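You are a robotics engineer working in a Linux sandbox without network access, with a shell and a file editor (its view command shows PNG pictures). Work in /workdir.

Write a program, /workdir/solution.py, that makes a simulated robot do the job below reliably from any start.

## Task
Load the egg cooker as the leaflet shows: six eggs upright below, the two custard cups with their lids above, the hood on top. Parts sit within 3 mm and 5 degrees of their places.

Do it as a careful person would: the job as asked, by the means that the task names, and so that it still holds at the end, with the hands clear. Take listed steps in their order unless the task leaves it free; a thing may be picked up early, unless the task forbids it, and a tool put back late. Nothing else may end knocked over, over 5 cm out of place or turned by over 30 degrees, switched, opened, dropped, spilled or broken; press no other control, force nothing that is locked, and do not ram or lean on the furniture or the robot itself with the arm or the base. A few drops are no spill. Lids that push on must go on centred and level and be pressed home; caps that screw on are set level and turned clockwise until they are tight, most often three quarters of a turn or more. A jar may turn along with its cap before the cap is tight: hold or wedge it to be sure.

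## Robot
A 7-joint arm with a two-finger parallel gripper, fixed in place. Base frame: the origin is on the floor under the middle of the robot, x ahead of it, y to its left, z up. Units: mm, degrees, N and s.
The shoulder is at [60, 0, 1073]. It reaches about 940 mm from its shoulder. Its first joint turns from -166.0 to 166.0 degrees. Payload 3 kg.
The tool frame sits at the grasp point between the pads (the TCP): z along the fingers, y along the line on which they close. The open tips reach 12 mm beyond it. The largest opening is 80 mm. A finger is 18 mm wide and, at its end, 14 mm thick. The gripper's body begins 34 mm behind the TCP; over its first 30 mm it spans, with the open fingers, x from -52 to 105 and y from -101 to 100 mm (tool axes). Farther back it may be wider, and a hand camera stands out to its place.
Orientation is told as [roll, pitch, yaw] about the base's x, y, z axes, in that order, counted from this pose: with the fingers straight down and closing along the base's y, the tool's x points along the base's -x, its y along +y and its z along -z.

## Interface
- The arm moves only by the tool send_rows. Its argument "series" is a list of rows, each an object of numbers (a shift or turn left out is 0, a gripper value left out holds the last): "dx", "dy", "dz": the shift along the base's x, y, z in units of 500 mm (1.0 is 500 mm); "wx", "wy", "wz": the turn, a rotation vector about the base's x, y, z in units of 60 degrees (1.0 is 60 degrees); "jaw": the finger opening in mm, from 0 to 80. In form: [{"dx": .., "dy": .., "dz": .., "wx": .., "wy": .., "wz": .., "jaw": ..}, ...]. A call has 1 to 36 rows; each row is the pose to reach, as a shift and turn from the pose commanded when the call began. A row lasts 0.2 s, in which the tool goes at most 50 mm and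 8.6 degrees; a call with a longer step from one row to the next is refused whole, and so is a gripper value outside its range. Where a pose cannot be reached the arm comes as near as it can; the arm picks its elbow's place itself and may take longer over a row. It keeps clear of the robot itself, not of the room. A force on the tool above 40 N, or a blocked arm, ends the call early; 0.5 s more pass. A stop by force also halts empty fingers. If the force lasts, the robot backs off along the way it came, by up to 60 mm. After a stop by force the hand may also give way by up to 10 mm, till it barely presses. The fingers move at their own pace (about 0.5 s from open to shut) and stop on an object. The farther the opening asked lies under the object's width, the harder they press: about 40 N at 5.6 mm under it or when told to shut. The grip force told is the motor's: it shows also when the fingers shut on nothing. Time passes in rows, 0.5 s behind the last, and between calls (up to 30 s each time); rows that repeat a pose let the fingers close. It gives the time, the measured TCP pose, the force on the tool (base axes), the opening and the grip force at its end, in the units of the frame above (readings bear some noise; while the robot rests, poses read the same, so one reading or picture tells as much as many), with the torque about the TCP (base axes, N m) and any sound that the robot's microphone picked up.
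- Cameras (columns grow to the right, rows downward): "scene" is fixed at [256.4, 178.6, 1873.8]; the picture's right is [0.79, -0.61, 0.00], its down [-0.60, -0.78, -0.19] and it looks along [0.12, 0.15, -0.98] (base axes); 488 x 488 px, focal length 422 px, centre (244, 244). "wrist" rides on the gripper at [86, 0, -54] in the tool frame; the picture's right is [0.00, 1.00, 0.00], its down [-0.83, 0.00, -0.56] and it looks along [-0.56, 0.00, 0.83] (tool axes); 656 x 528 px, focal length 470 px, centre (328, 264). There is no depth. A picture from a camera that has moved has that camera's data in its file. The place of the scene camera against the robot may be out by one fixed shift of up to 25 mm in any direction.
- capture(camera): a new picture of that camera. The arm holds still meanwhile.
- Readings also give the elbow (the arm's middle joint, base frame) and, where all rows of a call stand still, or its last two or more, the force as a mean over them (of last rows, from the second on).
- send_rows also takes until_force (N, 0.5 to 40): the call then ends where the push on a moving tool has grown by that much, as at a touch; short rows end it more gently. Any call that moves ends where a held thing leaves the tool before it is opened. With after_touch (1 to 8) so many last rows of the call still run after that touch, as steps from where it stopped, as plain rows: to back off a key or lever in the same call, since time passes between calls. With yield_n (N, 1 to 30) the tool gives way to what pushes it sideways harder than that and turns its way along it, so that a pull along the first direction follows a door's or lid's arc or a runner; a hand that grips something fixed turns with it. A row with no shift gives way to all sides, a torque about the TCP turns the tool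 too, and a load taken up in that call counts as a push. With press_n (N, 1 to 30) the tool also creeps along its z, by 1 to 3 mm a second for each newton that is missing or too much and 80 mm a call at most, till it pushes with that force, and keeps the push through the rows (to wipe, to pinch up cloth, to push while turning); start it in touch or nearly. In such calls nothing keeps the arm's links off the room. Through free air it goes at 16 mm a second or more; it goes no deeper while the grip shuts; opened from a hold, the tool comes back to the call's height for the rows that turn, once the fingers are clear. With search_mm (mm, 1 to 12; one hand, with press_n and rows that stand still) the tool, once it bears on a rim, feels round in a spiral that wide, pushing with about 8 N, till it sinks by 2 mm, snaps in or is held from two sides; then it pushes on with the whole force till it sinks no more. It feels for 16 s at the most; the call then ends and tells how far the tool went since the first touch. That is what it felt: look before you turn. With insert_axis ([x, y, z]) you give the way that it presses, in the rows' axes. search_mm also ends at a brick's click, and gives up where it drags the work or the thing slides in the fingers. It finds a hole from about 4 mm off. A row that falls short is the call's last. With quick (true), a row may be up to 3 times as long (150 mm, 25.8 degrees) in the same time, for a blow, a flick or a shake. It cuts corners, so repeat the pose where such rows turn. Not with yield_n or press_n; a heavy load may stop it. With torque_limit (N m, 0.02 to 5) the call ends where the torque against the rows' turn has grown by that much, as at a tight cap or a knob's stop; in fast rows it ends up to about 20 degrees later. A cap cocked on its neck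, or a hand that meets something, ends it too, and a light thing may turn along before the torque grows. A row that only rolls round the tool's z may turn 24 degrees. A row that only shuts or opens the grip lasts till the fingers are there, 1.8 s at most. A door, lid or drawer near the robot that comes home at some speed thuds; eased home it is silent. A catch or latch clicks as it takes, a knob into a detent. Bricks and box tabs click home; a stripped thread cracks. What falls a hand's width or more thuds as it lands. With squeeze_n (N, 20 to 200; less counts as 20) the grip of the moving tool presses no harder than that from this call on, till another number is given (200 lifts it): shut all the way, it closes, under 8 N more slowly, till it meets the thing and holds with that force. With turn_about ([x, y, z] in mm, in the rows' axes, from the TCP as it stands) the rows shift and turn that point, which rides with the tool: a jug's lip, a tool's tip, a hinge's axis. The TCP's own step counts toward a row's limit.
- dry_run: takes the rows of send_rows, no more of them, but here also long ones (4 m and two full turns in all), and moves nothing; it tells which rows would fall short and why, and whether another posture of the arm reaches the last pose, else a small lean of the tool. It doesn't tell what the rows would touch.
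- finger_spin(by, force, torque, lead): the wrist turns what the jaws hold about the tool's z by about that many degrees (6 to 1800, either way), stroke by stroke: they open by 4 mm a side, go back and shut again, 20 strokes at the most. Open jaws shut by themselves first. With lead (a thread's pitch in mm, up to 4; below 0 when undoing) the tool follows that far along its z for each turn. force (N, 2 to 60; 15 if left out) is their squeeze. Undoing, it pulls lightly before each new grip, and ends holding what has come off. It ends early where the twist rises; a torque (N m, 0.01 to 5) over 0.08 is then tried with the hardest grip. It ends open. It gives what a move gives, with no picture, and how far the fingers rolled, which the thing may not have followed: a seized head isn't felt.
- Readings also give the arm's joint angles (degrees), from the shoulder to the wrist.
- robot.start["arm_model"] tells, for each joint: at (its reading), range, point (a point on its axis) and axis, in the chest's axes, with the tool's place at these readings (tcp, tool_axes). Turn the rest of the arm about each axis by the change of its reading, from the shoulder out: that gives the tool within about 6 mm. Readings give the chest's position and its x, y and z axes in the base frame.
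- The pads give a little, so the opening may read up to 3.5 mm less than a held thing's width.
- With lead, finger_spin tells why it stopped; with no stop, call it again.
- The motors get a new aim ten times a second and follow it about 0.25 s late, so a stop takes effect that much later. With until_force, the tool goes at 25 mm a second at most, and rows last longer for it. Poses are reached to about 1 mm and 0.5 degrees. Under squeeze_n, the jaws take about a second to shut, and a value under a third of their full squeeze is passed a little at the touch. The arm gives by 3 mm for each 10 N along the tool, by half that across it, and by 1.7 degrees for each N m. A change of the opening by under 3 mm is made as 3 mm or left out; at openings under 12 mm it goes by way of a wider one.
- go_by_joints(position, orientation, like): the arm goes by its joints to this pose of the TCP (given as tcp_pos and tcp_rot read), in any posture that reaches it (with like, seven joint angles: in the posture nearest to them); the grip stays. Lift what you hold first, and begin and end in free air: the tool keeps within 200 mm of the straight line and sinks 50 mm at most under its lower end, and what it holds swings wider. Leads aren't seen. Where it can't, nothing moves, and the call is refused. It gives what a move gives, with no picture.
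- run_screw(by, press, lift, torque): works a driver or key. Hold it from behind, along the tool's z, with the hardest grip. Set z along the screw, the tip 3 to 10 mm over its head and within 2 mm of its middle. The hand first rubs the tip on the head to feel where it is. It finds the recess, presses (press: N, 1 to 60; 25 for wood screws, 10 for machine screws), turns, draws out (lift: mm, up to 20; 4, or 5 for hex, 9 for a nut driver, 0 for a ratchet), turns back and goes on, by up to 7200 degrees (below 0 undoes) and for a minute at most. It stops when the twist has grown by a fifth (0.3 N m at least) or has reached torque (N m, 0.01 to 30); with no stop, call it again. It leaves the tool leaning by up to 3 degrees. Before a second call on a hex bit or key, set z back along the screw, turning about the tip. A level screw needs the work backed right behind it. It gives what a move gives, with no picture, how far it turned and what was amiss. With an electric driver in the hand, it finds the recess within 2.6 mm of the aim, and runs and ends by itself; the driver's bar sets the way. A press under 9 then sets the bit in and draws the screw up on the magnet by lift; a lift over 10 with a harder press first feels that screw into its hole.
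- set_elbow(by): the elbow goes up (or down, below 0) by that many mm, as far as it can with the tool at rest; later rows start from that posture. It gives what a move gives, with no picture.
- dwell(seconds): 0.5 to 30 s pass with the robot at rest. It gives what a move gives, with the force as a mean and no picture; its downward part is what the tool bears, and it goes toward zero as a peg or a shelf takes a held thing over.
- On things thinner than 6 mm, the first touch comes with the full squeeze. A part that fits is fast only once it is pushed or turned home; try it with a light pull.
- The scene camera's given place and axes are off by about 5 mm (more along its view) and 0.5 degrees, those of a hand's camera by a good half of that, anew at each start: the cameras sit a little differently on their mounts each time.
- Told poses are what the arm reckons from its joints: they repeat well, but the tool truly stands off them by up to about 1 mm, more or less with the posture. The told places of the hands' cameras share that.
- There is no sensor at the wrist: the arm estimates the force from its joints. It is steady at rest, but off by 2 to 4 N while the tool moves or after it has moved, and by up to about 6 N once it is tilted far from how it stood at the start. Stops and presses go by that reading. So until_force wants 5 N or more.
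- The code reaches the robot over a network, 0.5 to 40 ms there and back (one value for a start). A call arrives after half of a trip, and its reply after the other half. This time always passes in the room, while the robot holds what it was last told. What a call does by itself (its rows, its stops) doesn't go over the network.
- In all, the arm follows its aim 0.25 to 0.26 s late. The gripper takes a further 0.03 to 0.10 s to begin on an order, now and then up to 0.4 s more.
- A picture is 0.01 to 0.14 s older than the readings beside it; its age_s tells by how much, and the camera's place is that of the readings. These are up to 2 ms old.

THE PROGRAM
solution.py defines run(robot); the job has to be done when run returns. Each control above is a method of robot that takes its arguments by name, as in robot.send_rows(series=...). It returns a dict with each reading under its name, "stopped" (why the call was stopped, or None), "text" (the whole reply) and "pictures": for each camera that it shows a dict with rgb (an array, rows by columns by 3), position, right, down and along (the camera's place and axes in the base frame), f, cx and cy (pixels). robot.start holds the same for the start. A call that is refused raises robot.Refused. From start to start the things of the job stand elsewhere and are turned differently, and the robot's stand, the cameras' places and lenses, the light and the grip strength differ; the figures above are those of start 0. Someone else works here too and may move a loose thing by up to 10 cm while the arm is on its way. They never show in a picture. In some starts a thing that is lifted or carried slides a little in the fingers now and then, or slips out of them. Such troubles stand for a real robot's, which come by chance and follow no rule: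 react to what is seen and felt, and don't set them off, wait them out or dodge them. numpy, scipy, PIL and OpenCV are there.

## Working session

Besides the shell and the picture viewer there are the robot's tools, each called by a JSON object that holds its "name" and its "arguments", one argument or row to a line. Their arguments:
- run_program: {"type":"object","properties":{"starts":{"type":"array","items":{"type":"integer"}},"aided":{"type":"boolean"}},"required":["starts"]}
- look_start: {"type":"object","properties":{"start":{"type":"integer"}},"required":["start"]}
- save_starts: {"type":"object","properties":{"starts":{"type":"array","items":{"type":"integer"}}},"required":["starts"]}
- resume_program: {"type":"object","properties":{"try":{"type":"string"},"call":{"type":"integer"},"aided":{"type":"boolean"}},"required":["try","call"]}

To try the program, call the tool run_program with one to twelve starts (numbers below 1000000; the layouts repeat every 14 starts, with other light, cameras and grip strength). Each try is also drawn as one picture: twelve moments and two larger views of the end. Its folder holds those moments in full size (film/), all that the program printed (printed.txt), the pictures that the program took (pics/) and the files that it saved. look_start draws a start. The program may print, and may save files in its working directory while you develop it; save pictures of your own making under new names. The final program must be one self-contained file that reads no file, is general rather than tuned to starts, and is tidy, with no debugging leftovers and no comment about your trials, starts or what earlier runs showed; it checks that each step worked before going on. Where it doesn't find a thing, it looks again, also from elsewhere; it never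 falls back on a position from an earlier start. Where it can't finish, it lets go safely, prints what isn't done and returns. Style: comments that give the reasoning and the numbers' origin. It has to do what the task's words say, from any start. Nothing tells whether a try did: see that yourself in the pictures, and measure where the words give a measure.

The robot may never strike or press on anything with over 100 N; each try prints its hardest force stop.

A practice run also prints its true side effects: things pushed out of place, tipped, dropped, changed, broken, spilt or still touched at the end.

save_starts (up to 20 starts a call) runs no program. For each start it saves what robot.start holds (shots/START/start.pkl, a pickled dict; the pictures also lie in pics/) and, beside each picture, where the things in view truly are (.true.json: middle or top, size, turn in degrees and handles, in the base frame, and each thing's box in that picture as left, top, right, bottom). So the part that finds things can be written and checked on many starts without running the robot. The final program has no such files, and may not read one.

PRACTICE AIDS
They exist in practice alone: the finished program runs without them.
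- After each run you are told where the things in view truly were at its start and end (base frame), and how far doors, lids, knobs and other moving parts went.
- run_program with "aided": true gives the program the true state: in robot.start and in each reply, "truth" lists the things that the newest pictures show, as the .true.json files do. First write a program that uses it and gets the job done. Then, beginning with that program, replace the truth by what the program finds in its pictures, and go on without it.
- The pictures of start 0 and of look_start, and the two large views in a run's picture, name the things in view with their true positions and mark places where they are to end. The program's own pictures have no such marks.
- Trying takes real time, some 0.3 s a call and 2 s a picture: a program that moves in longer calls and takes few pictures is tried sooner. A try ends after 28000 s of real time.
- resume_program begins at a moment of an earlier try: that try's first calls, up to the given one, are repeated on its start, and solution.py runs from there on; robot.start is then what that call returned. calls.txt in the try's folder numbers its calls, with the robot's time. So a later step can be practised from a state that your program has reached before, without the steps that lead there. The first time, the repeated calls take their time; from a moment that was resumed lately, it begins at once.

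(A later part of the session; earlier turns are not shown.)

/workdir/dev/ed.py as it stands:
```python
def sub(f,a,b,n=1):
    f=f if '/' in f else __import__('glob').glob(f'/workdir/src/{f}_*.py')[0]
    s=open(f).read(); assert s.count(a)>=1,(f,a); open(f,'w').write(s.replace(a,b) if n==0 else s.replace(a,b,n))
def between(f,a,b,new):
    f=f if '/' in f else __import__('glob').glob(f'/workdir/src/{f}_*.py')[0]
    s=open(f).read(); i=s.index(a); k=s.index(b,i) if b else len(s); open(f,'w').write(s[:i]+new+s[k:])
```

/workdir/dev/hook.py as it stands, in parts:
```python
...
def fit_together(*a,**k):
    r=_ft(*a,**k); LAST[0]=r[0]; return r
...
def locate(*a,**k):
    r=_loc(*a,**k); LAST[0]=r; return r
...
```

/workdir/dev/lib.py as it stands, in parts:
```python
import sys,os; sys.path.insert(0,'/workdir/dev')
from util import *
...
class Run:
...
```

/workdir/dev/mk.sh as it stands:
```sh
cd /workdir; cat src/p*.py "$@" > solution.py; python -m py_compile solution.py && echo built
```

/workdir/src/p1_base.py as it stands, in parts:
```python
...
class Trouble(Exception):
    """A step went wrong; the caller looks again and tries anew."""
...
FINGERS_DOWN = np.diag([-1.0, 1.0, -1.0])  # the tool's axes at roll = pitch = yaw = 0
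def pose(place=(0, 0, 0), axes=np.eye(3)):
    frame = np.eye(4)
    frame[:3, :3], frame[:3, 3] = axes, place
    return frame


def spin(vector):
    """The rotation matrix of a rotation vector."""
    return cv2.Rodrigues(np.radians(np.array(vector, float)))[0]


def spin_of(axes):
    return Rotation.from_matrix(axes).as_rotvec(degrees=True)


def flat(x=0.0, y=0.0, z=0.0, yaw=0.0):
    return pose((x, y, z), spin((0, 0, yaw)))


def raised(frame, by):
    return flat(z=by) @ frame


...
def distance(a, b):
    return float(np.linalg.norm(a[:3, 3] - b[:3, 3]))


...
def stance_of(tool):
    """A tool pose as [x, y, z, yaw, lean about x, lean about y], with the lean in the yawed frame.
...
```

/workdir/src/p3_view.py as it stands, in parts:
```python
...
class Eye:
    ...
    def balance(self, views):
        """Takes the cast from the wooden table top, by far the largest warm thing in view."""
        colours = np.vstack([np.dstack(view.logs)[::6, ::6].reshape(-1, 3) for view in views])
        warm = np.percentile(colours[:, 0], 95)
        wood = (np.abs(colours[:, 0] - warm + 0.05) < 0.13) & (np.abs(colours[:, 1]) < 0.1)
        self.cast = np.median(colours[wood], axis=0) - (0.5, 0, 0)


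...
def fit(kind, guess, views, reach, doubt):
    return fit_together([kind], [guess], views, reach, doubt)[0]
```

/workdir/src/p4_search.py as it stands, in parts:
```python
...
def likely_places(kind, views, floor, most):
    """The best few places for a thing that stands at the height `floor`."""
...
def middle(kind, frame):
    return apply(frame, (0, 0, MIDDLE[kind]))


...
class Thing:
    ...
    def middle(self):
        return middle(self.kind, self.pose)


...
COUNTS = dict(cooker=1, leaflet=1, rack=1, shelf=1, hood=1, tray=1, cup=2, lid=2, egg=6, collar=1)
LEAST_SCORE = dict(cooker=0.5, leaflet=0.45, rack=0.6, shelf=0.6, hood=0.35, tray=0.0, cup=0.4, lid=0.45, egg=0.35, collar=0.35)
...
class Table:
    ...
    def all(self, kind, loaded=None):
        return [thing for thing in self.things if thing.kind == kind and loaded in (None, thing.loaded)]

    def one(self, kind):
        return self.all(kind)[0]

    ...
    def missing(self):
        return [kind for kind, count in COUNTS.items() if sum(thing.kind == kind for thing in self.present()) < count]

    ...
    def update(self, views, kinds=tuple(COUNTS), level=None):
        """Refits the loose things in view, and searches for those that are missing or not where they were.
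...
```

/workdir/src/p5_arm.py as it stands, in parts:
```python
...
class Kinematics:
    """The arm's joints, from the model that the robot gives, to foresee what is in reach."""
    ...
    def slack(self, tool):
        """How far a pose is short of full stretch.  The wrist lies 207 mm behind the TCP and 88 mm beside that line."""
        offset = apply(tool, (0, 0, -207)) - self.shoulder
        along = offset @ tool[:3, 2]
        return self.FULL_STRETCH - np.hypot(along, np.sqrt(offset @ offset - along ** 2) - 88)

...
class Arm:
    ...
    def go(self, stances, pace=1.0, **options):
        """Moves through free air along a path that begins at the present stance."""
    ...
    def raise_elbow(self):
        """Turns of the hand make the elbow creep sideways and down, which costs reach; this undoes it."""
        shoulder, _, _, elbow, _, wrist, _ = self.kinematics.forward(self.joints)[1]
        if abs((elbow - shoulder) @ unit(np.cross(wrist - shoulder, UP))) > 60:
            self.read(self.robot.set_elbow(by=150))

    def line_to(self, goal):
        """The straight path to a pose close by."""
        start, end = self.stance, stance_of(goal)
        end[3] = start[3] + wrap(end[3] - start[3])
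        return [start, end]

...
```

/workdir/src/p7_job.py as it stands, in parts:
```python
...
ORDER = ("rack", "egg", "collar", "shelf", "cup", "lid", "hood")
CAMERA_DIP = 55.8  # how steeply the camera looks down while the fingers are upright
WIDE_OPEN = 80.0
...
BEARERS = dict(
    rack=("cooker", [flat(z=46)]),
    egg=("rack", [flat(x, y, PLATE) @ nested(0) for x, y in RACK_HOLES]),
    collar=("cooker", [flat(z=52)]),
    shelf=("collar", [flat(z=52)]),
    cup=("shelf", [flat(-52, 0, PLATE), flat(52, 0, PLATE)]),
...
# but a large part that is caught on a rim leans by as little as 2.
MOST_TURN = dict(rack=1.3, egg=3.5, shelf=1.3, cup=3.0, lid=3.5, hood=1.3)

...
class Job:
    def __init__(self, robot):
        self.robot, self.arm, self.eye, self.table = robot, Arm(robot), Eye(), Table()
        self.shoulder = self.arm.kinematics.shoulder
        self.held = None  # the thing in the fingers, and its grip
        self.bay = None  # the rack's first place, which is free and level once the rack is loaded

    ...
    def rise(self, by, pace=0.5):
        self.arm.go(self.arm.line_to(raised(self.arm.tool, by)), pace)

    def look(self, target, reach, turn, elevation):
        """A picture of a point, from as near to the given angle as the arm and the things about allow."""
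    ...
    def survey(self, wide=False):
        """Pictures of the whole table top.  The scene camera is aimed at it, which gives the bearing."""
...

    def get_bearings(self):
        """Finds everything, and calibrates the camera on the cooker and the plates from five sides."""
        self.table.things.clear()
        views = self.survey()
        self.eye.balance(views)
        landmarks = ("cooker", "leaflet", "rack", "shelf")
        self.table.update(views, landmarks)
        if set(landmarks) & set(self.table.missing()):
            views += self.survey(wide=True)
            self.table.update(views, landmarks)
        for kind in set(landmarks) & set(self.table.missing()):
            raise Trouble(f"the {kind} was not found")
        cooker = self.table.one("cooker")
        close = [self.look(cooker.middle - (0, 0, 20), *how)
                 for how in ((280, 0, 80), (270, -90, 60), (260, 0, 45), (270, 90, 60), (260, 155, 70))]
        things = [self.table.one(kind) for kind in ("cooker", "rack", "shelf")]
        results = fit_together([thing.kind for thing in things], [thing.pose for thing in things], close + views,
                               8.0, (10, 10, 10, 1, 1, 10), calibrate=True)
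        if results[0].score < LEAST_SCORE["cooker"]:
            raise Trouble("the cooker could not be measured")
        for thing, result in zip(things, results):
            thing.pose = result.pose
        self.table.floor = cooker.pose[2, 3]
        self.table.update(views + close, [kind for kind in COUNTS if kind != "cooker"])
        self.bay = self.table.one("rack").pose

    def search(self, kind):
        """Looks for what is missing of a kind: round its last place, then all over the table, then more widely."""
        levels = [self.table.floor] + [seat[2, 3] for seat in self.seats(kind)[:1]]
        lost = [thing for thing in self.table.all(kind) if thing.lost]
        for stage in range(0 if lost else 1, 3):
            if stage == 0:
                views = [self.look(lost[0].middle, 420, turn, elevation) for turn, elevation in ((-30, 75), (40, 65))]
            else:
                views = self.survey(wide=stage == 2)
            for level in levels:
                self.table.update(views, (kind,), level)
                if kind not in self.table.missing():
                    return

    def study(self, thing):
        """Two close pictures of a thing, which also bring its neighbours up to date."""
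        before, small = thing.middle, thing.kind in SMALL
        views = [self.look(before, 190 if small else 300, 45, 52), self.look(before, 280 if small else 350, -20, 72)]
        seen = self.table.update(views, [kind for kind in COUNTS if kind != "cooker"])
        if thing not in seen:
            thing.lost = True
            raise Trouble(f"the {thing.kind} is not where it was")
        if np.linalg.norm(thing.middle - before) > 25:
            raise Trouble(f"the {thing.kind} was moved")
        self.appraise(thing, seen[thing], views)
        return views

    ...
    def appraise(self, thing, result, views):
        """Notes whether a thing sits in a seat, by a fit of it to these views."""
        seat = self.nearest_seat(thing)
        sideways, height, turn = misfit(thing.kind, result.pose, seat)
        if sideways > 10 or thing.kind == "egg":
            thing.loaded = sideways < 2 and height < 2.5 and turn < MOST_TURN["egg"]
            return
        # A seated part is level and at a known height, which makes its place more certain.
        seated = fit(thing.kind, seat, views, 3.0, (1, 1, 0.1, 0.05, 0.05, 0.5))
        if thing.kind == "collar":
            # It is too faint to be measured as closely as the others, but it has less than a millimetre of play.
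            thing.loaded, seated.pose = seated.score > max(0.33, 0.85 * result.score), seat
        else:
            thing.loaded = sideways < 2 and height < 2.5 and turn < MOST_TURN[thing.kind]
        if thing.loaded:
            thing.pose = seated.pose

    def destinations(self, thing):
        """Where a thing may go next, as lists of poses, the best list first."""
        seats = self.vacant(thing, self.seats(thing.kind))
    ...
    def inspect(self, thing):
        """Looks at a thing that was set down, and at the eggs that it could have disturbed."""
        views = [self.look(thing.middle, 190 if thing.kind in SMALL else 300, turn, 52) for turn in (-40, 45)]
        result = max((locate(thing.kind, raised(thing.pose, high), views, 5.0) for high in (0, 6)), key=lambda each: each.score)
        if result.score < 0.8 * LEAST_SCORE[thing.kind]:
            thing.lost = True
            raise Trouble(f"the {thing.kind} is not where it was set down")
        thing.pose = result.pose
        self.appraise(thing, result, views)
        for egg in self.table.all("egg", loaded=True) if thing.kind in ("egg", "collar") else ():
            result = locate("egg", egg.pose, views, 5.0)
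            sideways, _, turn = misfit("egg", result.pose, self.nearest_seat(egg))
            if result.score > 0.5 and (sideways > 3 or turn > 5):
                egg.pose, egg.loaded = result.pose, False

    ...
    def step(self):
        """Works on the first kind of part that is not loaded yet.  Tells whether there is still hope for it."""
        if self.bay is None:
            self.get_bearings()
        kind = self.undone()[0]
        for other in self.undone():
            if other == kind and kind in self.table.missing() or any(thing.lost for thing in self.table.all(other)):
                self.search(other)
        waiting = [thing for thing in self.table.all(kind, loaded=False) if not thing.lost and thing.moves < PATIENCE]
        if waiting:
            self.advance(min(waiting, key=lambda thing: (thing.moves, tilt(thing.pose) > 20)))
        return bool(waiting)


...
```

```bash
cd /workdir && cat > /tmp/e2.py <<'EOF'
import sys; sys.path.insert(0,'/workdir/dev')
from ed import *
between('p7','    def get_bearings(self):','    def search(self','''    def calibrate(self, landmarks, views):
        """Corrects the camera's mount, so that these things fit all the views.  Returns the first one's fit."""
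        results = fit_together([thing.kind for thing in landmarks], [thing.pose for thing in landmarks], views,
                               8.0, (10, 10, 10, 1, 1, 10), calibrate=True)
        for thing, result in zip(landmarks, results):
            thing.pose = result.pose
        return results[0]

    def get_bearings(self):
        """Finds everything.  The camera is calibrated roughly from afar, and then on the cooker from five sides."""
        self.table.things.clear()
        views = self.survey()
        self.eye.balance(views)
        likely = []
        for kind in LANDMARKS:
            results = [locate(kind, guess, views, 10.0) for guess in likely_places(kind, views, self.table.floor, 3)]
            likely += [Thing(kind, max(results, key=lambda result: result.score).pose)] if results else []
        if likely:
            self.calibrate(likely, views)
        self.table.update(views)
        if {"cooker", "leaflet"} & set(self.table.missing()):
            views += self.survey(wide=True)
            self.table.update(views)
        for kind in {"cooker", "leaflet"} & set(self.table.missing()):
            raise Trouble(f"the {kind} was not found")
        cooker = self.table.one("cooker")
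        for how in ((280, 0, 80), (270, -90, 60), (260, 0, 45), (270, 90, 60), (260, 155, 70)):
            views.append(self.look(cooker.middle - (0, 0, 20), *how))
        if self.calibrate([thing for kind in LANDMARKS for thing in self.table.all(kind)], views).score < LEAST_SCORE["cooker"]:
            raise Trouble("the cooker could not be measured")
        self.table.floor = cooker.pose[2, 3]
        self.table.update(views, AROUND_COOKER)
        self.calibrated = True

''')
sub('p7','seen = self.table.update(views, [kind for kind in COUNTS if kind != "cooker"])','seen = self.table.update(views, AROUND_COOKER)')
sub('p7','CAMERA_DIP =','''LANDMARKS = ("cooker", "rack", "shelf")  # their outlines are the sharpest
AROUND_COOKER = [kind for kind in COUNTS if kind != "cooker"]
CAMERA_DIP =''')
sub('p7','        if self.bay is None:\n','        if not self.calibrated:\n')
sub('p7','        self.held = None  # the thing','        self.calibrated = False\n        self.held = None  # the thing')
sub('p7','''        if thing.loaded:
            return
        self.arm.raise_elbow()''','''        if thing.loaded:
            return
        if self.bay is None:
            self.bay = thing.pose
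        self.arm.raise_elbow()''')
sub('p7','shelf=("collar", [flat(z=52)])','shelf=("collar", [flat(z=51)])')
sub('p7','''        self.arm.go(self.arm.line_to(raised(self.arm.tool, by)), pace)
''','''        """Straight up, as far as the arm reaches."""
        while by > 0 and self.arm.kinematics.slack(raised(self.arm.tool, by)) < 0:
            by -= 4
        self.arm.go(self.arm.line_to(raised(self.arm.tool, max(by, 0))), pace)
''')
sub('p7','if result.score > 0.5 and (sideways','if result.score > 0.65 and (sideways')
EOF
python /tmp/e2.py; sh dev/mk.sh dev/hook.py; tail -n 5 runs/015_start145/calls.txt | cut -c1-200; for s in 3 148; do grep -v -e study -e pick -e drop -e "True off" runs/015_start$s/notes.txt | cut -c1-200; grep "check collar" runs/015_start$s/notes.txt | cut -c1-200;  done; python - <<'EOF'
import sys; sys.path.insert(0,'/workdir/dev')
from lib import *
R=Run('015_start145'); K=Kinematics(R.start)
for l in [l for l in R.log if l[0] not in('state','view')][-4:]: print(l[0],l[2]['tcp_pos'],l[2]['tcp_rot'],l[2]['joint angles'],l[2]['text'][:200])
EOF
```

```text
built
317 707.1 s send_rows
318 707.1 s capture
319 711.1 s send_rows
320 711.1 s capture
321 714.0 s send_rows
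[34|p16] bearings fix [-0.2  0.1 -4.1] floor 749.1 missing []
[97|p33]  plan egg [] choice 1 of 4 0s
[116|p38]  plan egg [] choice 1 of 4 0s
[133|p41]  check egg False off [-0.1 -1.7 -0.7] 4.5 true-est [ 0.6 -0.  -1.4] tilt 5/4.6 | free 0.94  
[133|p41]  UNLOADED egg [585.9 399.7 814.6] 10.5 true-est [ 0.1 -0.4 -1.2] tilt 2/10.5
[137|p43]  plan egg [] choice 1 of 3 1s
[182|p55]  check egg False off [-0.1 -1.7 -1.2] 4.1 true-est [ 0.6 -0.1 -0.9] tilt 4/4.1 | free 0.94  
[182|p55]  plan egg [] choice 1 of 4 0s
[200|p58]  UNLOADED egg [586.4 400.6 814.5] 122.4 true-est [-2.7 -1.   1.4] tilt 2/122.4
[225|p65]  plan egg [] choice 1 of 5 2s
[245|p70]  plan egg [] choice 1 of 4 0s
[262|p73]  UNLOADED egg [497.8 488.6 814.2] 9.2 true-est [ 0.  -0.4 -1.8] tilt 0/9.2
[262|p73]  UNLOADED egg [540.6 530.4 817.3] 172.8 true-est [ 1.3  1.4 -1.8] tilt 1/172.8
[417|p114] cpu 47 undone [] clock [948.0]
[294|p84]  check collar True off [-1.   0.6  0.3] 0.6 true-est [ 1.6  0.3 -1.9] tilt 0/0.7 dyaw -0.4 | free 0.44 seated 0.43 true-est [ 0.5  0.7 -1.6] tilt 0/0.2 dyaw 0.0
[33|p16] bearings fix [2.1 2.9 2.2] floor 749.6 missing []
[116|p38]  plan egg [] choice 1 of 4 0s
[178|p53]  plan egg [] choice 1 of 5 0s
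[217|p63]  plan egg [] choice 1 of 5 0s
[259|p73]  plan egg [] choice 1 of 5 0s
[274|p76]  check egg False off [-0.4 -0.5 -0.1] 3.7 true-est [ 0.  -0.2 -1.2] tilt 4/3.6 | free 0.90  
[274|p76]  UNLOADED egg [524.5 478.8 815.1] 7.4 true-est [-0.7  0.1 -1.7] tilt 1/7.4
[422|p115] cpu 47 undone [] clock [945.0]
[302|p85]  check collar True off [ 0.6 -0.9  0.2] 0.6 true-est [ 0.5  1.4 -2.2] tilt 0/0.6 dyaw -0.3 | free 0.46 seated 0.43 true-est [ 1.   0.3 -2.1] tilt 0/0.1 dyaw -0.0Traceback (most recent call last):
  File "<stdin>", line 4, in <module>
KeyError: 'tcp_pos'
```

```bash
cd /workdir && sed -n 17,42p runs/015_start3/notes.txt | cut -c1-190; echo; grep -B3 -A4 "check egg False" runs/015_start148/notes.txt | cut -c1-190; grep -h "drop off" runs/015_start*/notes.txt | awk '{print}' | wc -l
```

```text
[106|p34]  drop off-seat [ 0.3 -0.2  0.5] stance [90.   0.3  0. ] force [1.2 1.7 2. ] gap 40.8
[112|p36]  check egg True off [-0.5 -0.3  0.3] 2.3 true-est [ 0.6  0.3 -1.9] tilt 2/2.1 | free 0.92  
[116|p38] study egg [662.  198.8 780.9] tilt 1 true-est [ 1.   0.2 -0.5] tilt 0/1.0
[116|p38]  plan egg [] choice 1 of 4 0s
[121|p39]  pick sc 0.92/96 0.99/96 0.95/96 stance [51.3  0.1 -0.9] gap 41.8/42.7 q3 -8
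[126|p39]  drop off-seat [ 0.8  0.  -0.3] stance [179.8  -0.   -0.3] force [-0.3  0.6 -0.5] gap 41.8
[133|p41]  check egg False off [-0.1 -1.7 -0.7] 4.5 true-est [ 0.6 -0.  -1.4] tilt 5/4.6 | free 0.94  
[133|p41]  UNLOADED egg [585.9 399.7 814.6] 10.5 true-est [ 0.1 -0.4 -1.2] tilt 2/10.5
[137|p43] study egg [852.5  63.2 761.9] tilt 95 true-est [ 0.2 -0.6 -0.8] tilt 93/94.8
[137|p43]  plan egg [] choice 1 of 3 1s
[143|p44]  pick sc 0.80/96 0.79/96 0.87/96 stance [ 87.2   0.4 -21.3] gap 41.8/43.9 q3 6
[147|p44]  drop off-seat [ 0.8  1.1 -0.9] stance [60.9 -7.4  8.9] force [2.3 2.5 4.9] gap 41.8
[157|p48] study egg [747.6 -39.5 762.2] tilt 89 true-est [ 0.8 -0.4 -0.2] tilt 90/89.1
[162|p49]  pick sc 0.85/96 0.61/96 0.90/96 stance [-5.2  0.  20.1] gap 41.3/42.7 q3 -25
[166|p49]  drop off-seat [ 0.1 -0.9  0. ] stance [ 75.1   0.  -34.6] force [-0.7  3.1  0.4] gap 41.3
[178|p53]  check egg True off [ 0.1 -0.6 -0.1] 2.7 true-est [ 1.  -0.4 -0.6] tilt 2/2.5 | free 0.96  
[178|p53] study egg [585.1 399.4 814. ] tilt 3 true-est [ 1.  -0.4 -0.6] tilt 2/2.5
[182|p55]  check egg False off [-0.1 -1.7 -1.2] 4.1 true-est [ 0.6 -0.1 -0.9] tilt 4/4.1 | free 0.94  
[182|p55] study egg [497.4 486.2 813.3] tilt 4 true-est [ 0.6 -0.1 -0.9] tilt 4/4.1
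[182|p55]  plan egg [] choice 1 of 4 0s
[187|p56]  pick sc 0.90/96 0.96/96 0.96/96 stance [ 6.8  4.5 -0.9] gap 41.3/42.7 q3 12
[192|p56]  drop off-seat [ 0.6 -0.4 -0.5] stance [179.6   0.2  -0.1] force [0.5 0.8 0.8] gap 41.5
[200|p58]  check egg True off [-0.7 -0.3 -0.5] 0.4 true-est [ 1.2  0.5 -1.6] tilt 0/0.2 | free 0.96  
[200|p58]  UNLOADED egg [586.4 400.6 814.5] 122.4 true-est [-2.7 -1.   1.4] tilt 2/122.4
[204|p60] study egg [617.2 151.3 781.2] tilt 65 true-est [ 1.2  0.1 -0.8] tilt 64/65.0
[209|p61]  pick sc 0.97/96 0.97/96 0.99/96 stance [ 74.6  -0.1 -10.4] gap 41.0/42.7 q3 -10

[259|p73]  plan egg [] choice 1 of 5 0s
[264|p74]  pick sc 0.99/96 0.98/96 0.99/96 stance [75.3 -0.1 -9.8] gap 41.0/42.7 q3 -10
[268|p74]  drop off-seat [-0.1  0.6  1.3] stance [90.   0.2 25.8] force [-0.4  0.6  4.6] gap 41.0
[274|p76]  check egg False off [-0.4 -0.5 -0.1] 3.7 true-est [ 0.  -0.2 -1.2] tilt 4/3.6 | free 0.90  
[274|p76]  UNLOADED egg [524.5 478.8 815.1] 7.4 true-est [-0.7  0.1 -1.7] tilt 1/7.4
[278|p78]  check egg True off [ 0.4  0.3 -0.9] 1.7 true-est [ 0.1  0.1 -0.4] tilt 1/1.8 | free 0.90  
[278|p78] study egg [523.8 478.9 813.8] tilt 2 true-est [ 0.1  0.1 -0.4] tilt 1/1.8
[282|p80]  check egg True off [-0.3 -0.1 -1. ] 3.3 true-est [-0.  -0.6 -0.3] tilt 4/3.3 | free 0.92  
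69
```

```bash
cd /workdir && cat > dev/a1.py <<'EOF'
import sys; sys.path.insert(0,'/workdir/dev')
from lib import *
np.set_printoptions(precision=1,suppress=True,linewidth=200)
def tp(r): return pose(r['tcp_pos'],Rotation.from_euler('xyz',r['tcp_rot'],degrees=True).as_matrix()@FINGERS_DOWN)
for name in sys.argv[1:]:
    R=Run(name); L=R.log; print(name)
    for i,l in enumerate(L):
        if l[0]=='send_rows' and l[1].get('until_force')==7.0 and 39<l[2]['finger_gap']<45 and l[2]['tcp_pos'][2]>805:
            a=tp(L[i-1][2]); b=tp(l[2]); row=l[1]['series'][-1]; goal=a[:3,3]+500*np.array([row['dx'],row['dy'],row['dz']])+(0,0,4)
            st=next(x[2] for x in L[i:] if x[0]=='state'); e=min([t for t in st['things'] if t[0]=='egg'],key=lambda t:distance(t[1],b))
            rack=[t for t in st['things'] if t[0]=='rack'][0][1]
            seat=min((rack@p for p in BEARERS['egg'][1]),key=lambda s:distance(s,e[1]))
            Y=spin((0,0,stance_of(b)[3]))
            print('  pre',(a[:3,3]-goal)[:2]@Y[:2,:2],'end',(b[:3,3]-goal)@Y,'rot',spin_of(b[:3,:3]@a[:3,:3].T)@Y,'F',np.array(l[2]['force'])@Y,'tilt',np.degrees(e[1][:3,2]@Y)[:2],'egg-seat',(middle('egg',e[1])-middle('egg',seat))@Y,'yaw %.0f'%stance_of(b)[3],bool(l[2]['stopped']))
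EOF
python dev/a1.py 015_start3 015_start12 015_start145 015_start148
```

```text
015_start3
  pre [-0.1  0.6] end [ 0.6 -0.5 -1.1] rot [ 0.  -0.  -0.5] F [-0.3  1.1  4.2] tilt [ 0.9 -0.9] egg-seat [-0.1 -0.5 -1.6] yaw 44 False
  pre [ 0.2 -0.4] end [ 0.6 -0.1 -0.4] rot [-0.1  0.3  0. ] F [-0.1 -0.8  6. ] tilt [1.7 0.1] egg-seat [ 1.1  0.3 -0.7] yaw 45 False
  pre [ 0.3 -0.4] end [ 0.2 -0.3  0.1] rot [0. 0. 0.] F [ 1.7 -1.2  2. ] tilt [-0.1  2.1] egg-seat [-0.3  0.5  0.3] yaw 90 True
  pre [0.1 0.5] end [-0.6 -0.  -1. ] rot [0. 0. 0.] F [ 0.3 -0.6 -0.5] tilt [1.1 4.4] egg-seat [ 0.1  1.7 -0.7] yaw 180 True
  pre [ 0.4 -0.5] end [-0.4  0.4 -0.6] rot [ 0.5  0.  -0.5] F [-0.5 -0.8  0.8] tilt [ 0.1 -0.2] egg-seat [ 0.7  0.3 -0.5] yaw 180 True
  pre [0.7 0.4] end [-0.3 -0.5 -1.1] rot [0. 0. 0.] F [ 1.1 -0.6  2.1] tilt [-0.4  0.6] egg-seat [ 0.3 -0.  -1. ] yaw 88 True
  pre [ 0.1 -0.4] end [ 1.3  0.2 -0.9] rot [ 0.2  0.3 -0. ] F [ 2.  -0.5  5. ] tilt [ 0.5 -0.3] egg-seat [ 0.3  0.2 -0.7] yaw -0 False
015_start12
  pre [-0.1 -0.4] end [-0.1  0.7 -0.9] rot [0.  0.1 0.5] F [-0.6  0.9  0.4] tilt [-0.4 -0.1] egg-seat [ 1.1  0.3 -0.9] yaw 60 True
  pre [ 0.5 -0. ] end [ 0.1 -0.4 -1.3] rot [-0.2 -0.5  0.1] F [-1.3  1.6  4.2] tilt [0.  0.5] egg-seat [ 0.3 -0.5 -1.7] yaw 60 False
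  pre [-0.4  0. ] end [-0.  -0.3 -0.5] rot [-0.1 -0.5 -0.5] F [1.7 1.2 0.4] tilt [0.4 0.4] egg-seat [-0.4 -0.5 -1. ] yaw 90 True
  pre [-0.1  0.4] end [ 0.   0.2 -0.9] rot [-0.3  0.1 -0.3] F [-1.3  0.5  1.2] tilt [-1.2 -0.1] egg-seat [ 0.8  0.2 -0.7] yaw 0 True
  pre [-0.3 -0.1] end [-1.   0.3 -0.3] rot [ 0.2 -0.4 -0. ] F [-0.4  0.7 -0.2] tilt [-1.7 -0.7] egg-seat [-0.8  0.4 -0.5] yaw -180 True
  pre [ 0.2 -0.2] end [ 0.3 -0.6 -0.1] rot [0.1 0.5 0.1] F [-0.7  0.5  0.6] tilt [ 0.3 -0.4] egg-seat [ 0.2 -1.  -0.3] yaw 87 True
015_start145
  pre [0.1 0. ] end [ 0.4 -0.3 -0.2] rot [ 0.3 -0.2  0.4] F [ 0.8 -0.7  1.4] tilt [ 1.2 -0.2] egg-seat [ 0.6  0.  -0.7] yaw 60 True
  pre [ 0.5 -0. ] end [-0.1 -0.  -0.8] rot [ 0.1  0.  -0. ] F [ 0.3 -0.7  2.6] tilt [ 0.  -0.2] egg-seat [ 0.  -0.  -1.3] yaw 45 True
  pre [-0.1 -0.1] end [ 0.2 -0.  -0.4] rot [ 0.  -0.   0.5] F [-0.3 -1.5  1.4] tilt [ 0.  -0.1] egg-seat [ 0.2  0.1 -0.7] yaw 90 True
  pre [-0.2 -0. ] end [-0.4 -0.3 -0.4] rot [ 0.3 -0.3  0.4] F [-2.3  0.6  1.7] tilt [ 0.2 -0.4] egg-seat [ 0.  -0.2 -0.2] yaw -180 True
  pre [-0.  -0.5] end [ 0.2 -0.6 -0.4] rot [-0.3  0.4  0.1] F [-0.1  0.6  3.4] tilt [ 1.6 -0.2] egg-seat [ 0.8 -0.3 -0.6] yaw 90 True
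  pre [0.5 0.1] end [ 0.5  0.1 -0.4] rot [ 0.3 -0.4 -0.5] F [ 1.2 -0.2  1.9] tilt [0.3 2.7] egg-seat [ 0.4  0.8 -1. ] yaw -0 True
015_start148
  pre [ 0.4 -0.2] end [ 0.5  0.2 -0.4] rot [-0.   0.1 -0.5] F [-0.7 -0.9  3.6] tilt [0.  0.1] egg-seat [ 0.7  0.2 -0.6] yaw 44 True
  pre [ 0.6 -0.4] end [ 0.   0.1 -0.2] rot [0. 0. 0.] F [0.8 0.5 3.1] tilt [0.8 0.4] egg-seat [ 0.4  0.1 -1. ] yaw 60 True
  pre [ 0.4 -0.1] end [ 0.2  0.1 -0.4] rot [0. 0. 0.] F [-0.5  0.3  3.6] tilt [-0.6 -1.6] egg-seat [ 0.1 -0.5 -1.1] yaw 180 True
  pre [0.2 0.6] end [-0.2 -0.4 -1.3] rot [-0.  -0.1  0.1] F [1.1 2.2 5.1] tilt [-0.6  0.2] egg-seat [ 0.2 -0.1 -0.7] yaw 90 False
  pre [-0.2  0.1] end [-0.8 -0.4 -0.2] rot [0. 0. 0.] F [0.5 0.5 3. ] tilt [-1.5 -1.2] egg-seat [-0.1 -0.6 -0.7] yaw 180 True
  pre [-0.2 -0.4] end [0.7 0.1 0.7] rot [0.  0.  0.5] F [0.6 0.4 4.6] tilt [-3.6 -0.2] egg-seat [-0.5  0.4 -0.1] yaw 90 True
```

```bash
cd /workdir && sed -i 's/MOST_TURN = dict(rack=1.3, egg=3.5/MOST_TURN = dict(rack=1.3, egg=3.0/' src/p7_job.py && sh dev/mk.sh dev/hook.py && cat > dev/sum.sh <<'EOF'
# summary of the notable lines of a batch
for d in /workdir/runs/$1_start*; do echo "== $(basename $d)"; grep -v -e "] study" -e "  pick sc" -e "drop off" -e "True off" -e "choice 1 of" -e "TROUBLE in put the arm was stopped" -e "bearings.*missing \[\]" $d/notes.txt | sed 's/; the commande.* \[\([0-9]\)/ [\1/' | cut -c1-${2:-170}; done
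EOF
```

```text
built
```

{"name": "run_program", "arguments": {
  "starts": [2,146,140,141,144,147,149,150,151,153,156,157],
  "aided": true
}}

```text
start 2: the program did not end by itself; ended at 68 s after 33 calls; force stops 0; side effects: none; picture: runs/016_start2/film.png
truly, at the start (base frame, mm): egg rack middle [98.0, 515.0, 769.0], turned -45.0 degrees; egg middle [477.0, 84.0, 782.0], turned -45.0 degrees; egg middle [632.0, 301.0, 776.0], turned -136.0 degrees; egg middle [521.0, 40.0, 782.0], turned -45.0 degrees; egg middle [418.0, 111.0, 776.0], turned 140.0 degrees; egg middle [607.0, -123.0, 762.0], turned 80.0 degrees; egg middle [656.0, -60.0, 762.0], turned -121.0 degrees; steam collar middle [200.0, 726.0, 777.0], turned 154.0 degrees; cup shelf middle [310.0, 281.0, 766.0], turned -45.0 degrees; custard cup middle [350.0, 544.0, 768.0], turned 121.0 degrees; cup lid middle [200.0, 407.0, 761.0], turned -4.0 degrees; custard cup middle [547.0, 292.0, 768.0], turned -45.0 degrees; cup lid middle [494.0, 221.0, 761.0], turned 105.0 degrees; steam hood middle [713.0, 158.0, 793.0], turned 121.0 degrees; black work board middle [380.0, 352.0, 752.0], turned -45.0 degrees; egg cooker middle [420.0, 392.0, 778.0], turned -45.0 degrees
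truly, at the end (base frame, mm): egg rack middle [98.0, 515.0, 769.0], turned -45.0 degrees; egg middle [477.0, 84.0, 782.0], turned -45.0 degrees; egg middle [632.0, 301.0, 776.0], turned -136.0 degrees; egg middle [521.0, 40.0, 782.0], turned -45.0 degrees; egg middle [418.0, 111.0, 776.0], turned 140.0 degrees; egg middle [607.0, -123.0, 762.0], turned 80.0 degrees; egg middle [656.0, -60.0, 762.0], turned -121.0 degrees; steam collar middle [200.0, 726.0, 777.0], turned 154.0 degrees; cup shelf middle [310.0, 281.0, 766.0], turned -45.0 degrees; custard cup middle [350.0, 544.0, 768.0], turned 121.0 degrees; cup lid middle [200.0, 407.0, 761.0], turned -4.0 degrees; custard cup middle [547.0, 292.0, 768.0], turned -45.0 degrees; cup lid middle [494.0, 221.0, 761.0], turned 105.0 degrees; steam hood middle [713.0, 158.0, 793.0], turned 121.0 degrees; egg cooker middle [420.0, 392.0, 778.0], turned -45.0 degrees; black work board middle [380.0, 352.0, 752.0], turned -45.0 degrees

start 146: the simulator could not run this start; take another

start 140: the simulator could not run this start; take another

start 141: the program ran to its end; ended at 859 s after 335 calls; force stops 0; side effects: none; picture: runs/016_start141/film.png
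truly, at the start (base frame, mm): egg rack middle [98.0, 515.0, 769.0], turned -45.0 degrees; egg middle [477.0, 84.0, 782.0], turned -45.0 degrees; egg middle [494.0, 202.0, 776.0], turned -71.0 degrees; egg middle [752.0, 20.0, 762.0], turned 31.0 degrees; egg middle [633.0, 94.0, 776.0], turned -163.0 degrees; egg middle [565.0, -4.0, 782.0], turned -45.0 degrees; egg middle [600.0, 166.0, 776.0], turned 42.0 degrees; steam collar middle [231.0, 684.0, 779.0], turned -131.0 degrees; cup shelf middle [310.0, 281.0, 766.0], turned -45.0 degrees; custard cup middle [264.0, 508.0, 768.0], turned -68.0 degrees; cup lid middle [174.0, 378.0, 761.0], turned 10.0 degrees; custard cup middle [547.0, 292.0, 768.0], turned -45.0 degrees; cup lid middle [402.0, 121.0, 761.0], turned -34.0 degrees; steam hood middle [743.0, 251.0, 793.0], turned -114.0 degrees
truly, at the end (base frame, mm): egg rack middle [424.0, 394.0, 815.0], turned -45.0 degrees; egg middle [446.0, 328.0, 813.0], turned -90.0 degrees; egg middle [358.0, 416.0, 814.0], turned 67.0 degrees; egg middle [402.0, 460.0, 814.0], turned -122.0 degrees; egg middle [402.0, 372.0, 814.0], turned 77.0 degrees; steam collar middle [423.0, 394.0, 831.0], turned -45.0 degrees; cup shelf middle [424.0, 395.0, 869.0], turned -45.0 degrees; custard cup middle [460.0, 358.0, 875.0], turned 37.0 degrees; cup lid middle [386.0, 431.0, 902.0], turned -37.0 degrees; custard cup middle [386.0, 432.0, 875.0], turned -74.0 degrees; cup lid middle [460.0, 358.0, 902.0], turned -25.0 degrees; steam hood middle [423.0, 395.0, 900.0], turned -45.0 degrees; egg cooker middle [420.0, 392.0, 778.0], turned -45.0 degrees; black work board middle [380.0, 352.0, 752.0], turned -45.0 degrees
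the cooker is loaded

start 144: the program ran to its end; ended at 1067 s after 403 calls; force stops 0; side effects: none; picture: runs/016_start144/film.png
truly, at the start (base frame, mm): egg rack middle [204.0, 550.0, 769.0], turned -45.0 degrees; egg middle [741.0, -25.0, 762.0], turned 178.0 degrees; egg middle [627.0, 163.0, 782.0], turned -45.0 degrees; egg middle [627.0, 76.0, 782.0], turned -45.0 degrees; egg middle [695.0, 243.0, 776.0], turned -125.0 degrees; egg middle [518.0, 141.0, 776.0], turned 113.0 degrees; egg middle [715.0, 76.0, 782.0], turned -45.0 degrees; steam collar middle [319.0, 757.0, 778.0], turned -43.0 degrees; cup shelf middle [416.0, 317.0, 766.0], turned -45.0 degrees; custard cup middle [426.0, 554.0, 768.0], turned -45.0 degrees; cup lid middle [344.0, 474.0, 761.0], turned -55.0 degrees; custard cup middle [732.0, 343.0, 768.0], turned 140.0 degrees; cup lid middle [557.0, 232.0, 761.0], turned -45.0 degrees; steam hood middle [858.0, 161.0, 792.0], turned 92.0 degrees; black work board middle [486.0, 387.0, 752.0], turned -45.0 degrees; egg cooker middle [526.0, 427.0, 778.0], turned -45.0 degrees
truly, at the end (base frame, mm): egg rack middle [529.0, 431.0, 815.0], turned -45.0 degrees; steam collar middle [529.0, 430.0, 831.0], turned -45.0 degrees; cup shelf middle [530.0, 431.0, 869.0], turned -45.0 degrees; custard cup middle [566.0, 394.0, 875.0], turned 77.0 degrees; cup lid middle [566.0, 394.0, 902.0], turned 20.0 degrees; custard cup middle [493.0, 467.0, 875.0], turned 125.0 degrees; cup lid middle [493.0, 467.0, 902.0], turned 14.0 degrees; steam hood middle [529.0, 430.0, 900.0], turned 135.0 degrees; egg cooker middle [526.0, 427.0, 778.0], turned -45.0 degrees; black work board middle [487.0, 388.0,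 752.0], turned -45.0 degrees
the arm was stopped: stopped in row 4: the held thing left the tool; the commanded pose is now the measured one
the cooker is loaded

start 147: the program ran to its end; ended at 946 s after 358 calls; force stops 0; side effects: none; picture: runs/016_start147/film.png
truly, at the start (base frame, mm): egg rack middle [133.0, 479.0, 769.0], turned -45.0 degrees; egg middle [652.0, 189.0, 776.0], turned -12.0 degrees; egg middle [669.0, -116.0, 762.0], turned 55.0 degrees; egg middle [556.0, 5.0, 781.0], turned -45.0 degrees; egg middle [600.0, 49.0, 781.0], turned -45.0 degrees; egg middle [600.0, -39.0, 781.0], turned -45.0 degrees; egg middle [644.0, 5.0, 781.0], turned -45.0 degrees; steam collar middle [238.0, 660.0, 779.0], turned 5.0 degrees; cup shelf middle [345.0, 246.0, 766.0], turned -45.0 degrees; custard cup middle [402.0, 525.0, 768.0], turned 156.0 degrees; cup lid middle [295.0, 432.0, 761.0], turned -147.0 degrees; custard cup middle [545.0, 197.0, 768.0], turned 49.0 degrees; cup lid middle [426.0, 106.0, 761.0], turned 26.0 degrees; steam hood middle [780.0, 138.0, 792.0], turned -138.0 degrees; egg cooker middle [455.0, 356.0, 778.0], turned -45.0 degrees; black work board middle [416.0, 317.0, 752.0], turned -45.0 degrees
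truly, at the end (base frame, mm): egg rack middle [458.0, 358.0, 815.0], turned -45.0 degrees; egg middle [481.0, 293.0, 814.0], turned 132.0 degrees; egg middle [524.0, 337.0, 814.0], turned -97.0 degrees; steam collar middle [458.0, 359.0, 831.0], turned -45.0 degrees; cup shelf middle [459.0, 359.0, 869.0], turned -45.0 degrees; custard cup middle [422.0, 396.0, 875.0], turned -157.0 degrees; cup lid middle [421.0, 396.0, 902.0], turned -61.0 degrees; custard cup middle [495.0, 322.0, 875.0], turned -14.0 degrees; cup lid middle [495.0, 322.0, 902.0], turned 25.0 degrees; steam hood middle [459.0, 359.0, 900.0], turned -45.0 degrees; egg cooker middle [455.0, 356.0, 778.0], turned -45.0 degrees; black work board middle [416.0, 317.0, 752.0], turned -45.0 degrees
the cooker is loaded

start 149: the program ran to its end; ended at 989 s after 359 calls; force stops 0; side effects: none; picture: runs/016_start149/film.png
truly, at the start (base frame, mm): egg rack middle [137.0, 665.0, 769.0], turned -42.0 degrees; egg middle [548.0, 226.0, 782.0], turned -45.0 degrees; egg middle [592.0, 269.0, 782.0], turned -45.0 degrees; egg middle [664.0, 375.0, 776.0], turned -45.0 degrees; egg middle [569.0, 372.0, 776.0], turned -99.0 degrees; egg middle [636.0, 138.0, 782.0], turned -45.0 degrees; egg middle [749.0, 94.0, 762.0], turned 27.0 degrees; steam collar middle [248.0, 838.0, 779.0], turned 155.0 degrees; cup shelf middle [380.0, 423.0, 766.0], turned -45.0 degrees; custard cup middle [400.0, 716.0, 768.0], turned -7.0 degrees; cup lid middle [232.0, 501.0, 761.0], turned 158.0 degrees; custard cup middle [647.0, 450.0, 768.0], turned 134.0 degrees; cup lid middle [467.0, 247.0, 761.0], turned -135.0 degrees; steam hood middle [834.0, 321.0, 792.0], turned -176.0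 degrees; black work board middle [451.0, 494.0, 752.0], turned -45.0 degrees; egg cooker middle [491.0, 533.0, 778.0], turned -45.0 degrees
truly, at the end (base frame, mm): egg rack middle [495.0, 536.0, 815.0], turned -45.0 degrees; egg middle [517.0, 471.0, 813.0], turned -30.0 degrees; egg middle [429.0, 558.0, 813.0], turned -120.0 degrees; egg middle [473.0, 514.0, 814.0], turned -174.0 degrees; egg middle [472.0, 602.0, 814.0], turned 28.0 degrees; steam collar middle [494.0, 537.0, 831.0], turned 135.0 degrees; cup shelf middle [494.0, 536.0, 869.0], turned -45.0 degrees; custard cup middle [531.0, 499.0, 875.0], turned 86.0 degrees; cup lid middle [457.0, 572.0, 902.0], turned 127.0 degrees; custard cup middle [457.0, 573.0, 875.0], turned 50.0 degrees; cup lid middle [530.0, 500.0, 902.0], turned -123.0 degrees; steam hood middle [494.0, 537.0, 900.0], turned -45.0 degrees
found no place to look from
the cooker is loaded

start 150: the program ran to its end; ended at 878 s after 341 calls; force stops 0; side effects: none; picture: runs/016_start150/film.png
truly, at the start (base frame, mm): egg rack middle [98.0, 656.0, 769.0], turned -45.0 degrees; egg middle [378.0, 298.0, 776.0], turned 65.0 degrees; egg middle [510.0, 381.0, 776.0], turned 134.0 degrees; egg middle [660.0, 231.0, 776.0], turned -57.0 degrees; egg middle [565.0, 226.0, 781.0], turned -45.0 degrees; egg middle [622.0, 49.0, 762.0], turned -155.0 degrees; egg middle [609.0, 182.0, 781.0], turned -45.0 degrees; steam collar middle [196.0, 805.0, 779.0], turned -55.0 degrees; cup shelf middle [310.0, 423.0, 766.0], turned -45.0 degrees; custard cup middle [311.0, 643.0, 768.0], turned 131.0 degrees; cup lid middle [243.0, 597.0, 761.0], turned 160.0 degrees; custard cup middle [569.0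, 433.0, 768.0], turned -135.0 degrees; cup lid middle [451.0, 338.0, 761.0], turned -45.0 degrees; steam hood middle [714.0, 346.0, 793.0], turned -67.0 degrees; black work board middle [380.0, 494.0, 752.0], turned -45.0 degrees; egg cooker middle [420.0, 533.0, 778.0], turned -45.0 degrees
truly, at the end (base frame, mm): egg rack middle [422.0, 536.0, 815.0], turned -45.0 degrees; egg middle [400.0, 602.0, 814.0], turned 73.0 degrees; egg middle [356.0, 559.0, 813.0], turned -180.0 degrees; egg middle [444.0, 471.0, 814.0], turned 7.0 degrees; egg middle [400.0, 515.0, 814.0], turned -13.0 degrees; steam collar middle [422.0, 536.0, 831.0], turned -45.0 degrees; cup shelf middle [423.0, 537.0, 869.0], turned -45.0 degrees; custard cup middle [459.0, 500.0, 875.0], turned -109.0 degrees; cup lid middle [459.0, 501.0, 902.0], turned -128.0 degrees; custard cup middle [385.0, 574.0, 875.0], turned -148.0 degrees; cup lid middle [385.0, 574.0, 902.0], turned -60.0 degrees; steam hood middle [423.0, 537.0, 900.0], turned -45.0 degrees; egg cooker middle [420.0, 533.0, 778.0], turned -45.0 degrees; black work board middle [380.0, 494.0, 752.0], turned -45.0 degrees
the cooker is loaded

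start 151: the simulator could not run this start; take another

start 153: the program ran to its end; ended at 928 s after 366 calls; force stops 0; side effects: none; picture: runs/016_start153/film.png
truly, at the start (base frame, mm): egg rack middle [129.0, 757.0, 769.0], turned -41.0 degrees; egg middle [725.0, 155.0, 776.0], turned -104.0 degrees; egg middle [495.0, 303.0, 776.0], turned -173.0 degrees; egg middle [605.0, 419.0, 776.0], turned -44.0 degrees; egg middle [671.0, 261.0, 782.0], turned -45.0 degrees; egg middle [689.0, 344.0, 776.0], turned 91.0 degrees; egg middle [770.0, 250.0, 776.0], turned 126.0 degrees; steam collar middle [324.0, 812.0, 779.0], turned -45.0 degrees; cup shelf middle [402.0, 449.0, 766.0], turned 140.0 degrees; custard cup middle [426.0, 695.0, 768.0], turned -45.0 degrees; cup lid middle [346.0, 630.0, 761.0], turned -50.0 degrees; custard cup middle [653.0, 469.0, 768.0], turned -45.0 degrees; cup lid middle [557.0, 373.0, 761.0], turned -45.0 degrees; steam hood middle [832.0, 430.0, 793.0], turned -123.0 degrees
truly, at the end (base frame, mm): egg rack middle [529.0, 571.0, 815.0], turned -45.0 degrees; egg middle [463.0, 593.0, 814.0], turned 80.0 degrees; egg middle [551.0, 506.0, 814.0], turned 153.0 degrees; steam collar middle [530.0, 571.0, 831.0], turned -45.0 degrees; cup shelf middle [529.0, 572.0, 869.0], turned 135.0 degrees; custard cup middle [493.0, 609.0, 875.0], turned 75.0 degrees; cup lid middle [492.0, 610.0, 902.0], turned 17.0 degrees; custard cup middle [566.0, 535.0, 875.0], turned -71.0 degrees; cup lid middle [566.0, 535.0, 902.0], turned -9.0 degrees; steam hood middle [832.0, 430.0, 793.0], turned -123.0 degrees
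found no way to grip the hood
found no way to grip the hood
found no way to grip the hood
found no way to grip the hood
found no way to grip the hood
found no way to grip the hood
found no way to grip the hood
found no way to grip the hood
found no way to grip the hood
not loaded: hood

start 156: the program ran to its end; ended at 953 s after 357 calls; force stops 0; side effects: none; picture: runs/016_start156/film.png
truly, at the start (base frame, mm): egg rack middle [98.0, 515.0, 769.0], turned -45.0 degrees; egg middle [477.0, 84.0, 782.0], turned -45.0 degrees; egg middle [632.0, 301.0, 776.0], turned -136.0 degrees; egg middle [521.0, 40.0, 782.0], turned -45.0 degrees; egg middle [418.0, 111.0, 776.0], turned 140.0 degrees; egg middle [607.0, -123.0, 762.0], turned 80.0 degrees; egg middle [656.0, -60.0, 762.0], turned -121.0 degrees; steam collar middle [200.0, 726.0, 777.0], turned 154.0 degrees; cup shelf middle [310.0, 281.0, 766.0], turned -45.0 degrees; custard cup middle [350.0, 544.0, 768.0], turned 121.0 degrees; cup lid middle [200.0, 407.0, 761.0], turned -4.0 degrees; custard cup middle [547.0, 292.0, 768.0], turned -45.0 degrees; cup lid middle [494.0, 221.0, 761.0], turned 105.0 degrees; steam hood middle [713.0, 158.0, 793.0], turned 121.0 degrees
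truly, at the end (base frame, mm): egg rack middle [423.0, 395.0, 815.0], turned -45.0 degrees; egg middle [446.0, 329.0, 814.0], turned -33.0 degrees; steam collar middle [423.0, 394.0, 831.0], turned 135.0 degrees; cup shelf middle [423.0, 394.0, 869.0], turned -45.0 degrees; custard cup middle [386.0, 431.0, 875.0], turned 78.0 degrees; cup lid middle [386.0, 431.0, 902.0], turned -33.0 degrees; custard cup middle [460.0, 359.0, 875.0], turned -89.0 degrees; cup lid middle [460.0, 358.0, 902.0], turned 98.0 degrees; steam hood middle [424.0, 395.0, 900.0], turned 135.0 degrees; egg cooker middle [420.0, 392.0, 778.0], turned -45.0 degrees; black work board middle [380.0, 352.0, 752.0], turned -45.0 degrees
the cooker is loaded

start 157: the program ran to its end; ended at 1105 s after 421 calls; force stops 0; side effects: none; picture: runs/016_start157/film.png
truly, at the start (base frame, mm): egg rack middle [168.0, 646.0, 769.0], turned 131.0 degrees; egg middle [750.0, -40.0, 762.0], turned 84.0 degrees; egg middle [663.0, 199.0, 782.0], turned -45.0 degrees; egg middle [663.0, 111.0, 782.0], turned -45.0 degrees; egg middle [500.0, 207.0, 776.0], turned -147.0 degrees; egg middle [706.0, 67.0, 782.0], turned -45.0 degrees; egg middle [853.0, 61.0, 761.0], turned -168.0 degrees; steam collar middle [351.0, 747.0, 779.0], turned -54.0 degrees; cup shelf middle [451.0, 352.0, 766.0], turned -45.0 degrees; custard cup middle [462.0, 589.0, 768.0], turned -45.0 degrees; cup lid middle [255.0, 444.0, 760.0], turned -92.0 degrees; custard cup middle [688.0, 363.0, 768.0], turned -45.0 degrees; cup lid middle [609.0, 260.0, 761.0], turned 20.0 degrees; steam hood middle [869.0, 243.0, 793.0], turned 68.0 degrees; black work board middle [522.0, 423.0, 752.0],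 turned -45.0 degrees
truly, at the end (base frame, mm): egg rack middle [564.0, 466.0, 815.0], turned 135.0 degrees; egg middle [542.0, 444.0, 815.0], turned -15.0 degrees; egg middle [498.0, 488.0, 814.0], turned 131.0 degrees; egg middle [586.0, 400.0, 815.0], turned -16.0 degrees; steam collar middle [564.0, 465.0, 831.0], turned -45.0 degrees; cup shelf middle [564.0, 466.0, 869.0], turned -45.0 degrees; custard cup middle [527.0, 503.0, 875.0], turned 75.0 degrees; cup lid middle [526.0, 503.0, 902.0], turned -23.0 degrees; custard cup middle [600.0, 429.0, 875.0], turned -77.0 degrees; cup lid middle [600.0, 429.0, 902.0], turned 13.0 degrees; steam hood middle [563.0, 466.0, 900.0], turned 135.0 degrees
the arm was stopped: stopped in row 5: the held thing left the tool; the commanded pose is now the measured one
the cooker is loaded
```

```bash
cd /workdir; ls runs | grep 016; ls -la runs/016_start2 runs/016_start146 2>&1 | head -30; cat runs/016_start2/printed.txt runs/016_start2/notes.txt; tail -n 3 runs/016_start2/calls.txt; free -m; cat /sys/fs/cgroup/memory.max /sys/fs/cgroup/memory.peak /sys/fs/cgroup/memory.events 2>/dev/null; df -h /workdir | tail -1; du -sh runs
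```

```text
016_start140
016_start141
016_start144
016_start146
016_start147
016_start149
016_start150
016_start151
016_start153
016_start156
016_start157
016_start2
runs/016_start146:
total 100
drwxr-xr-x  4 agent agent  4096 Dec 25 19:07 .
drwxr-xr-x 47 agent agent  4096 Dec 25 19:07 ..
drwxr-xr-x  2 agent agent  4096 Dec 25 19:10 .link
-rw-r--r--  1 agent agent     0 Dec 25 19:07 notes.txt
drwxr-xr-x  2 agent agent  4096 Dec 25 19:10 pics
-rw-r--r--  1 agent agent     0 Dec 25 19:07 printed.txt
-rw-r--r--  1 agent agent 83381 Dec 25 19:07 solution.py

runs/016_start2:
total 1096
drwxr-xr-x  4 agent agent    4096 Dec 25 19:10 .
drwxr-xr-x 47 agent agent    4096 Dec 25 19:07 ..
-rw-r--r--  1 agent agent     643 Jan  1  1970 calls.txt
drwxr-xr-x  2 agent agent    4096 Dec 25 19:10 film
-rw-r--r--  1 agent agent 1012688 Jan  1  1970 film.png
-rw-r--r--  1 agent agent       0 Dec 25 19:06 notes.txt
drwxr-xr-x  2 agent agent    4096 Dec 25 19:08 pics
-rw-r--r--  1 agent agent       0 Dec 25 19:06 printed.txt
-rw-r--r--  1 agent agent   83381 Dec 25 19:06 solution.py
31 64.6 s capture
32 68.0 s send_rows
33 68.0 s capture
               total        used        free      shared  buff/cache   available
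Mem:            3984         336        3535          13         338        3648
Swap:              0           0           0
/dev/vda        252G  3.7G   78G   5% /
2.3G	runs
```

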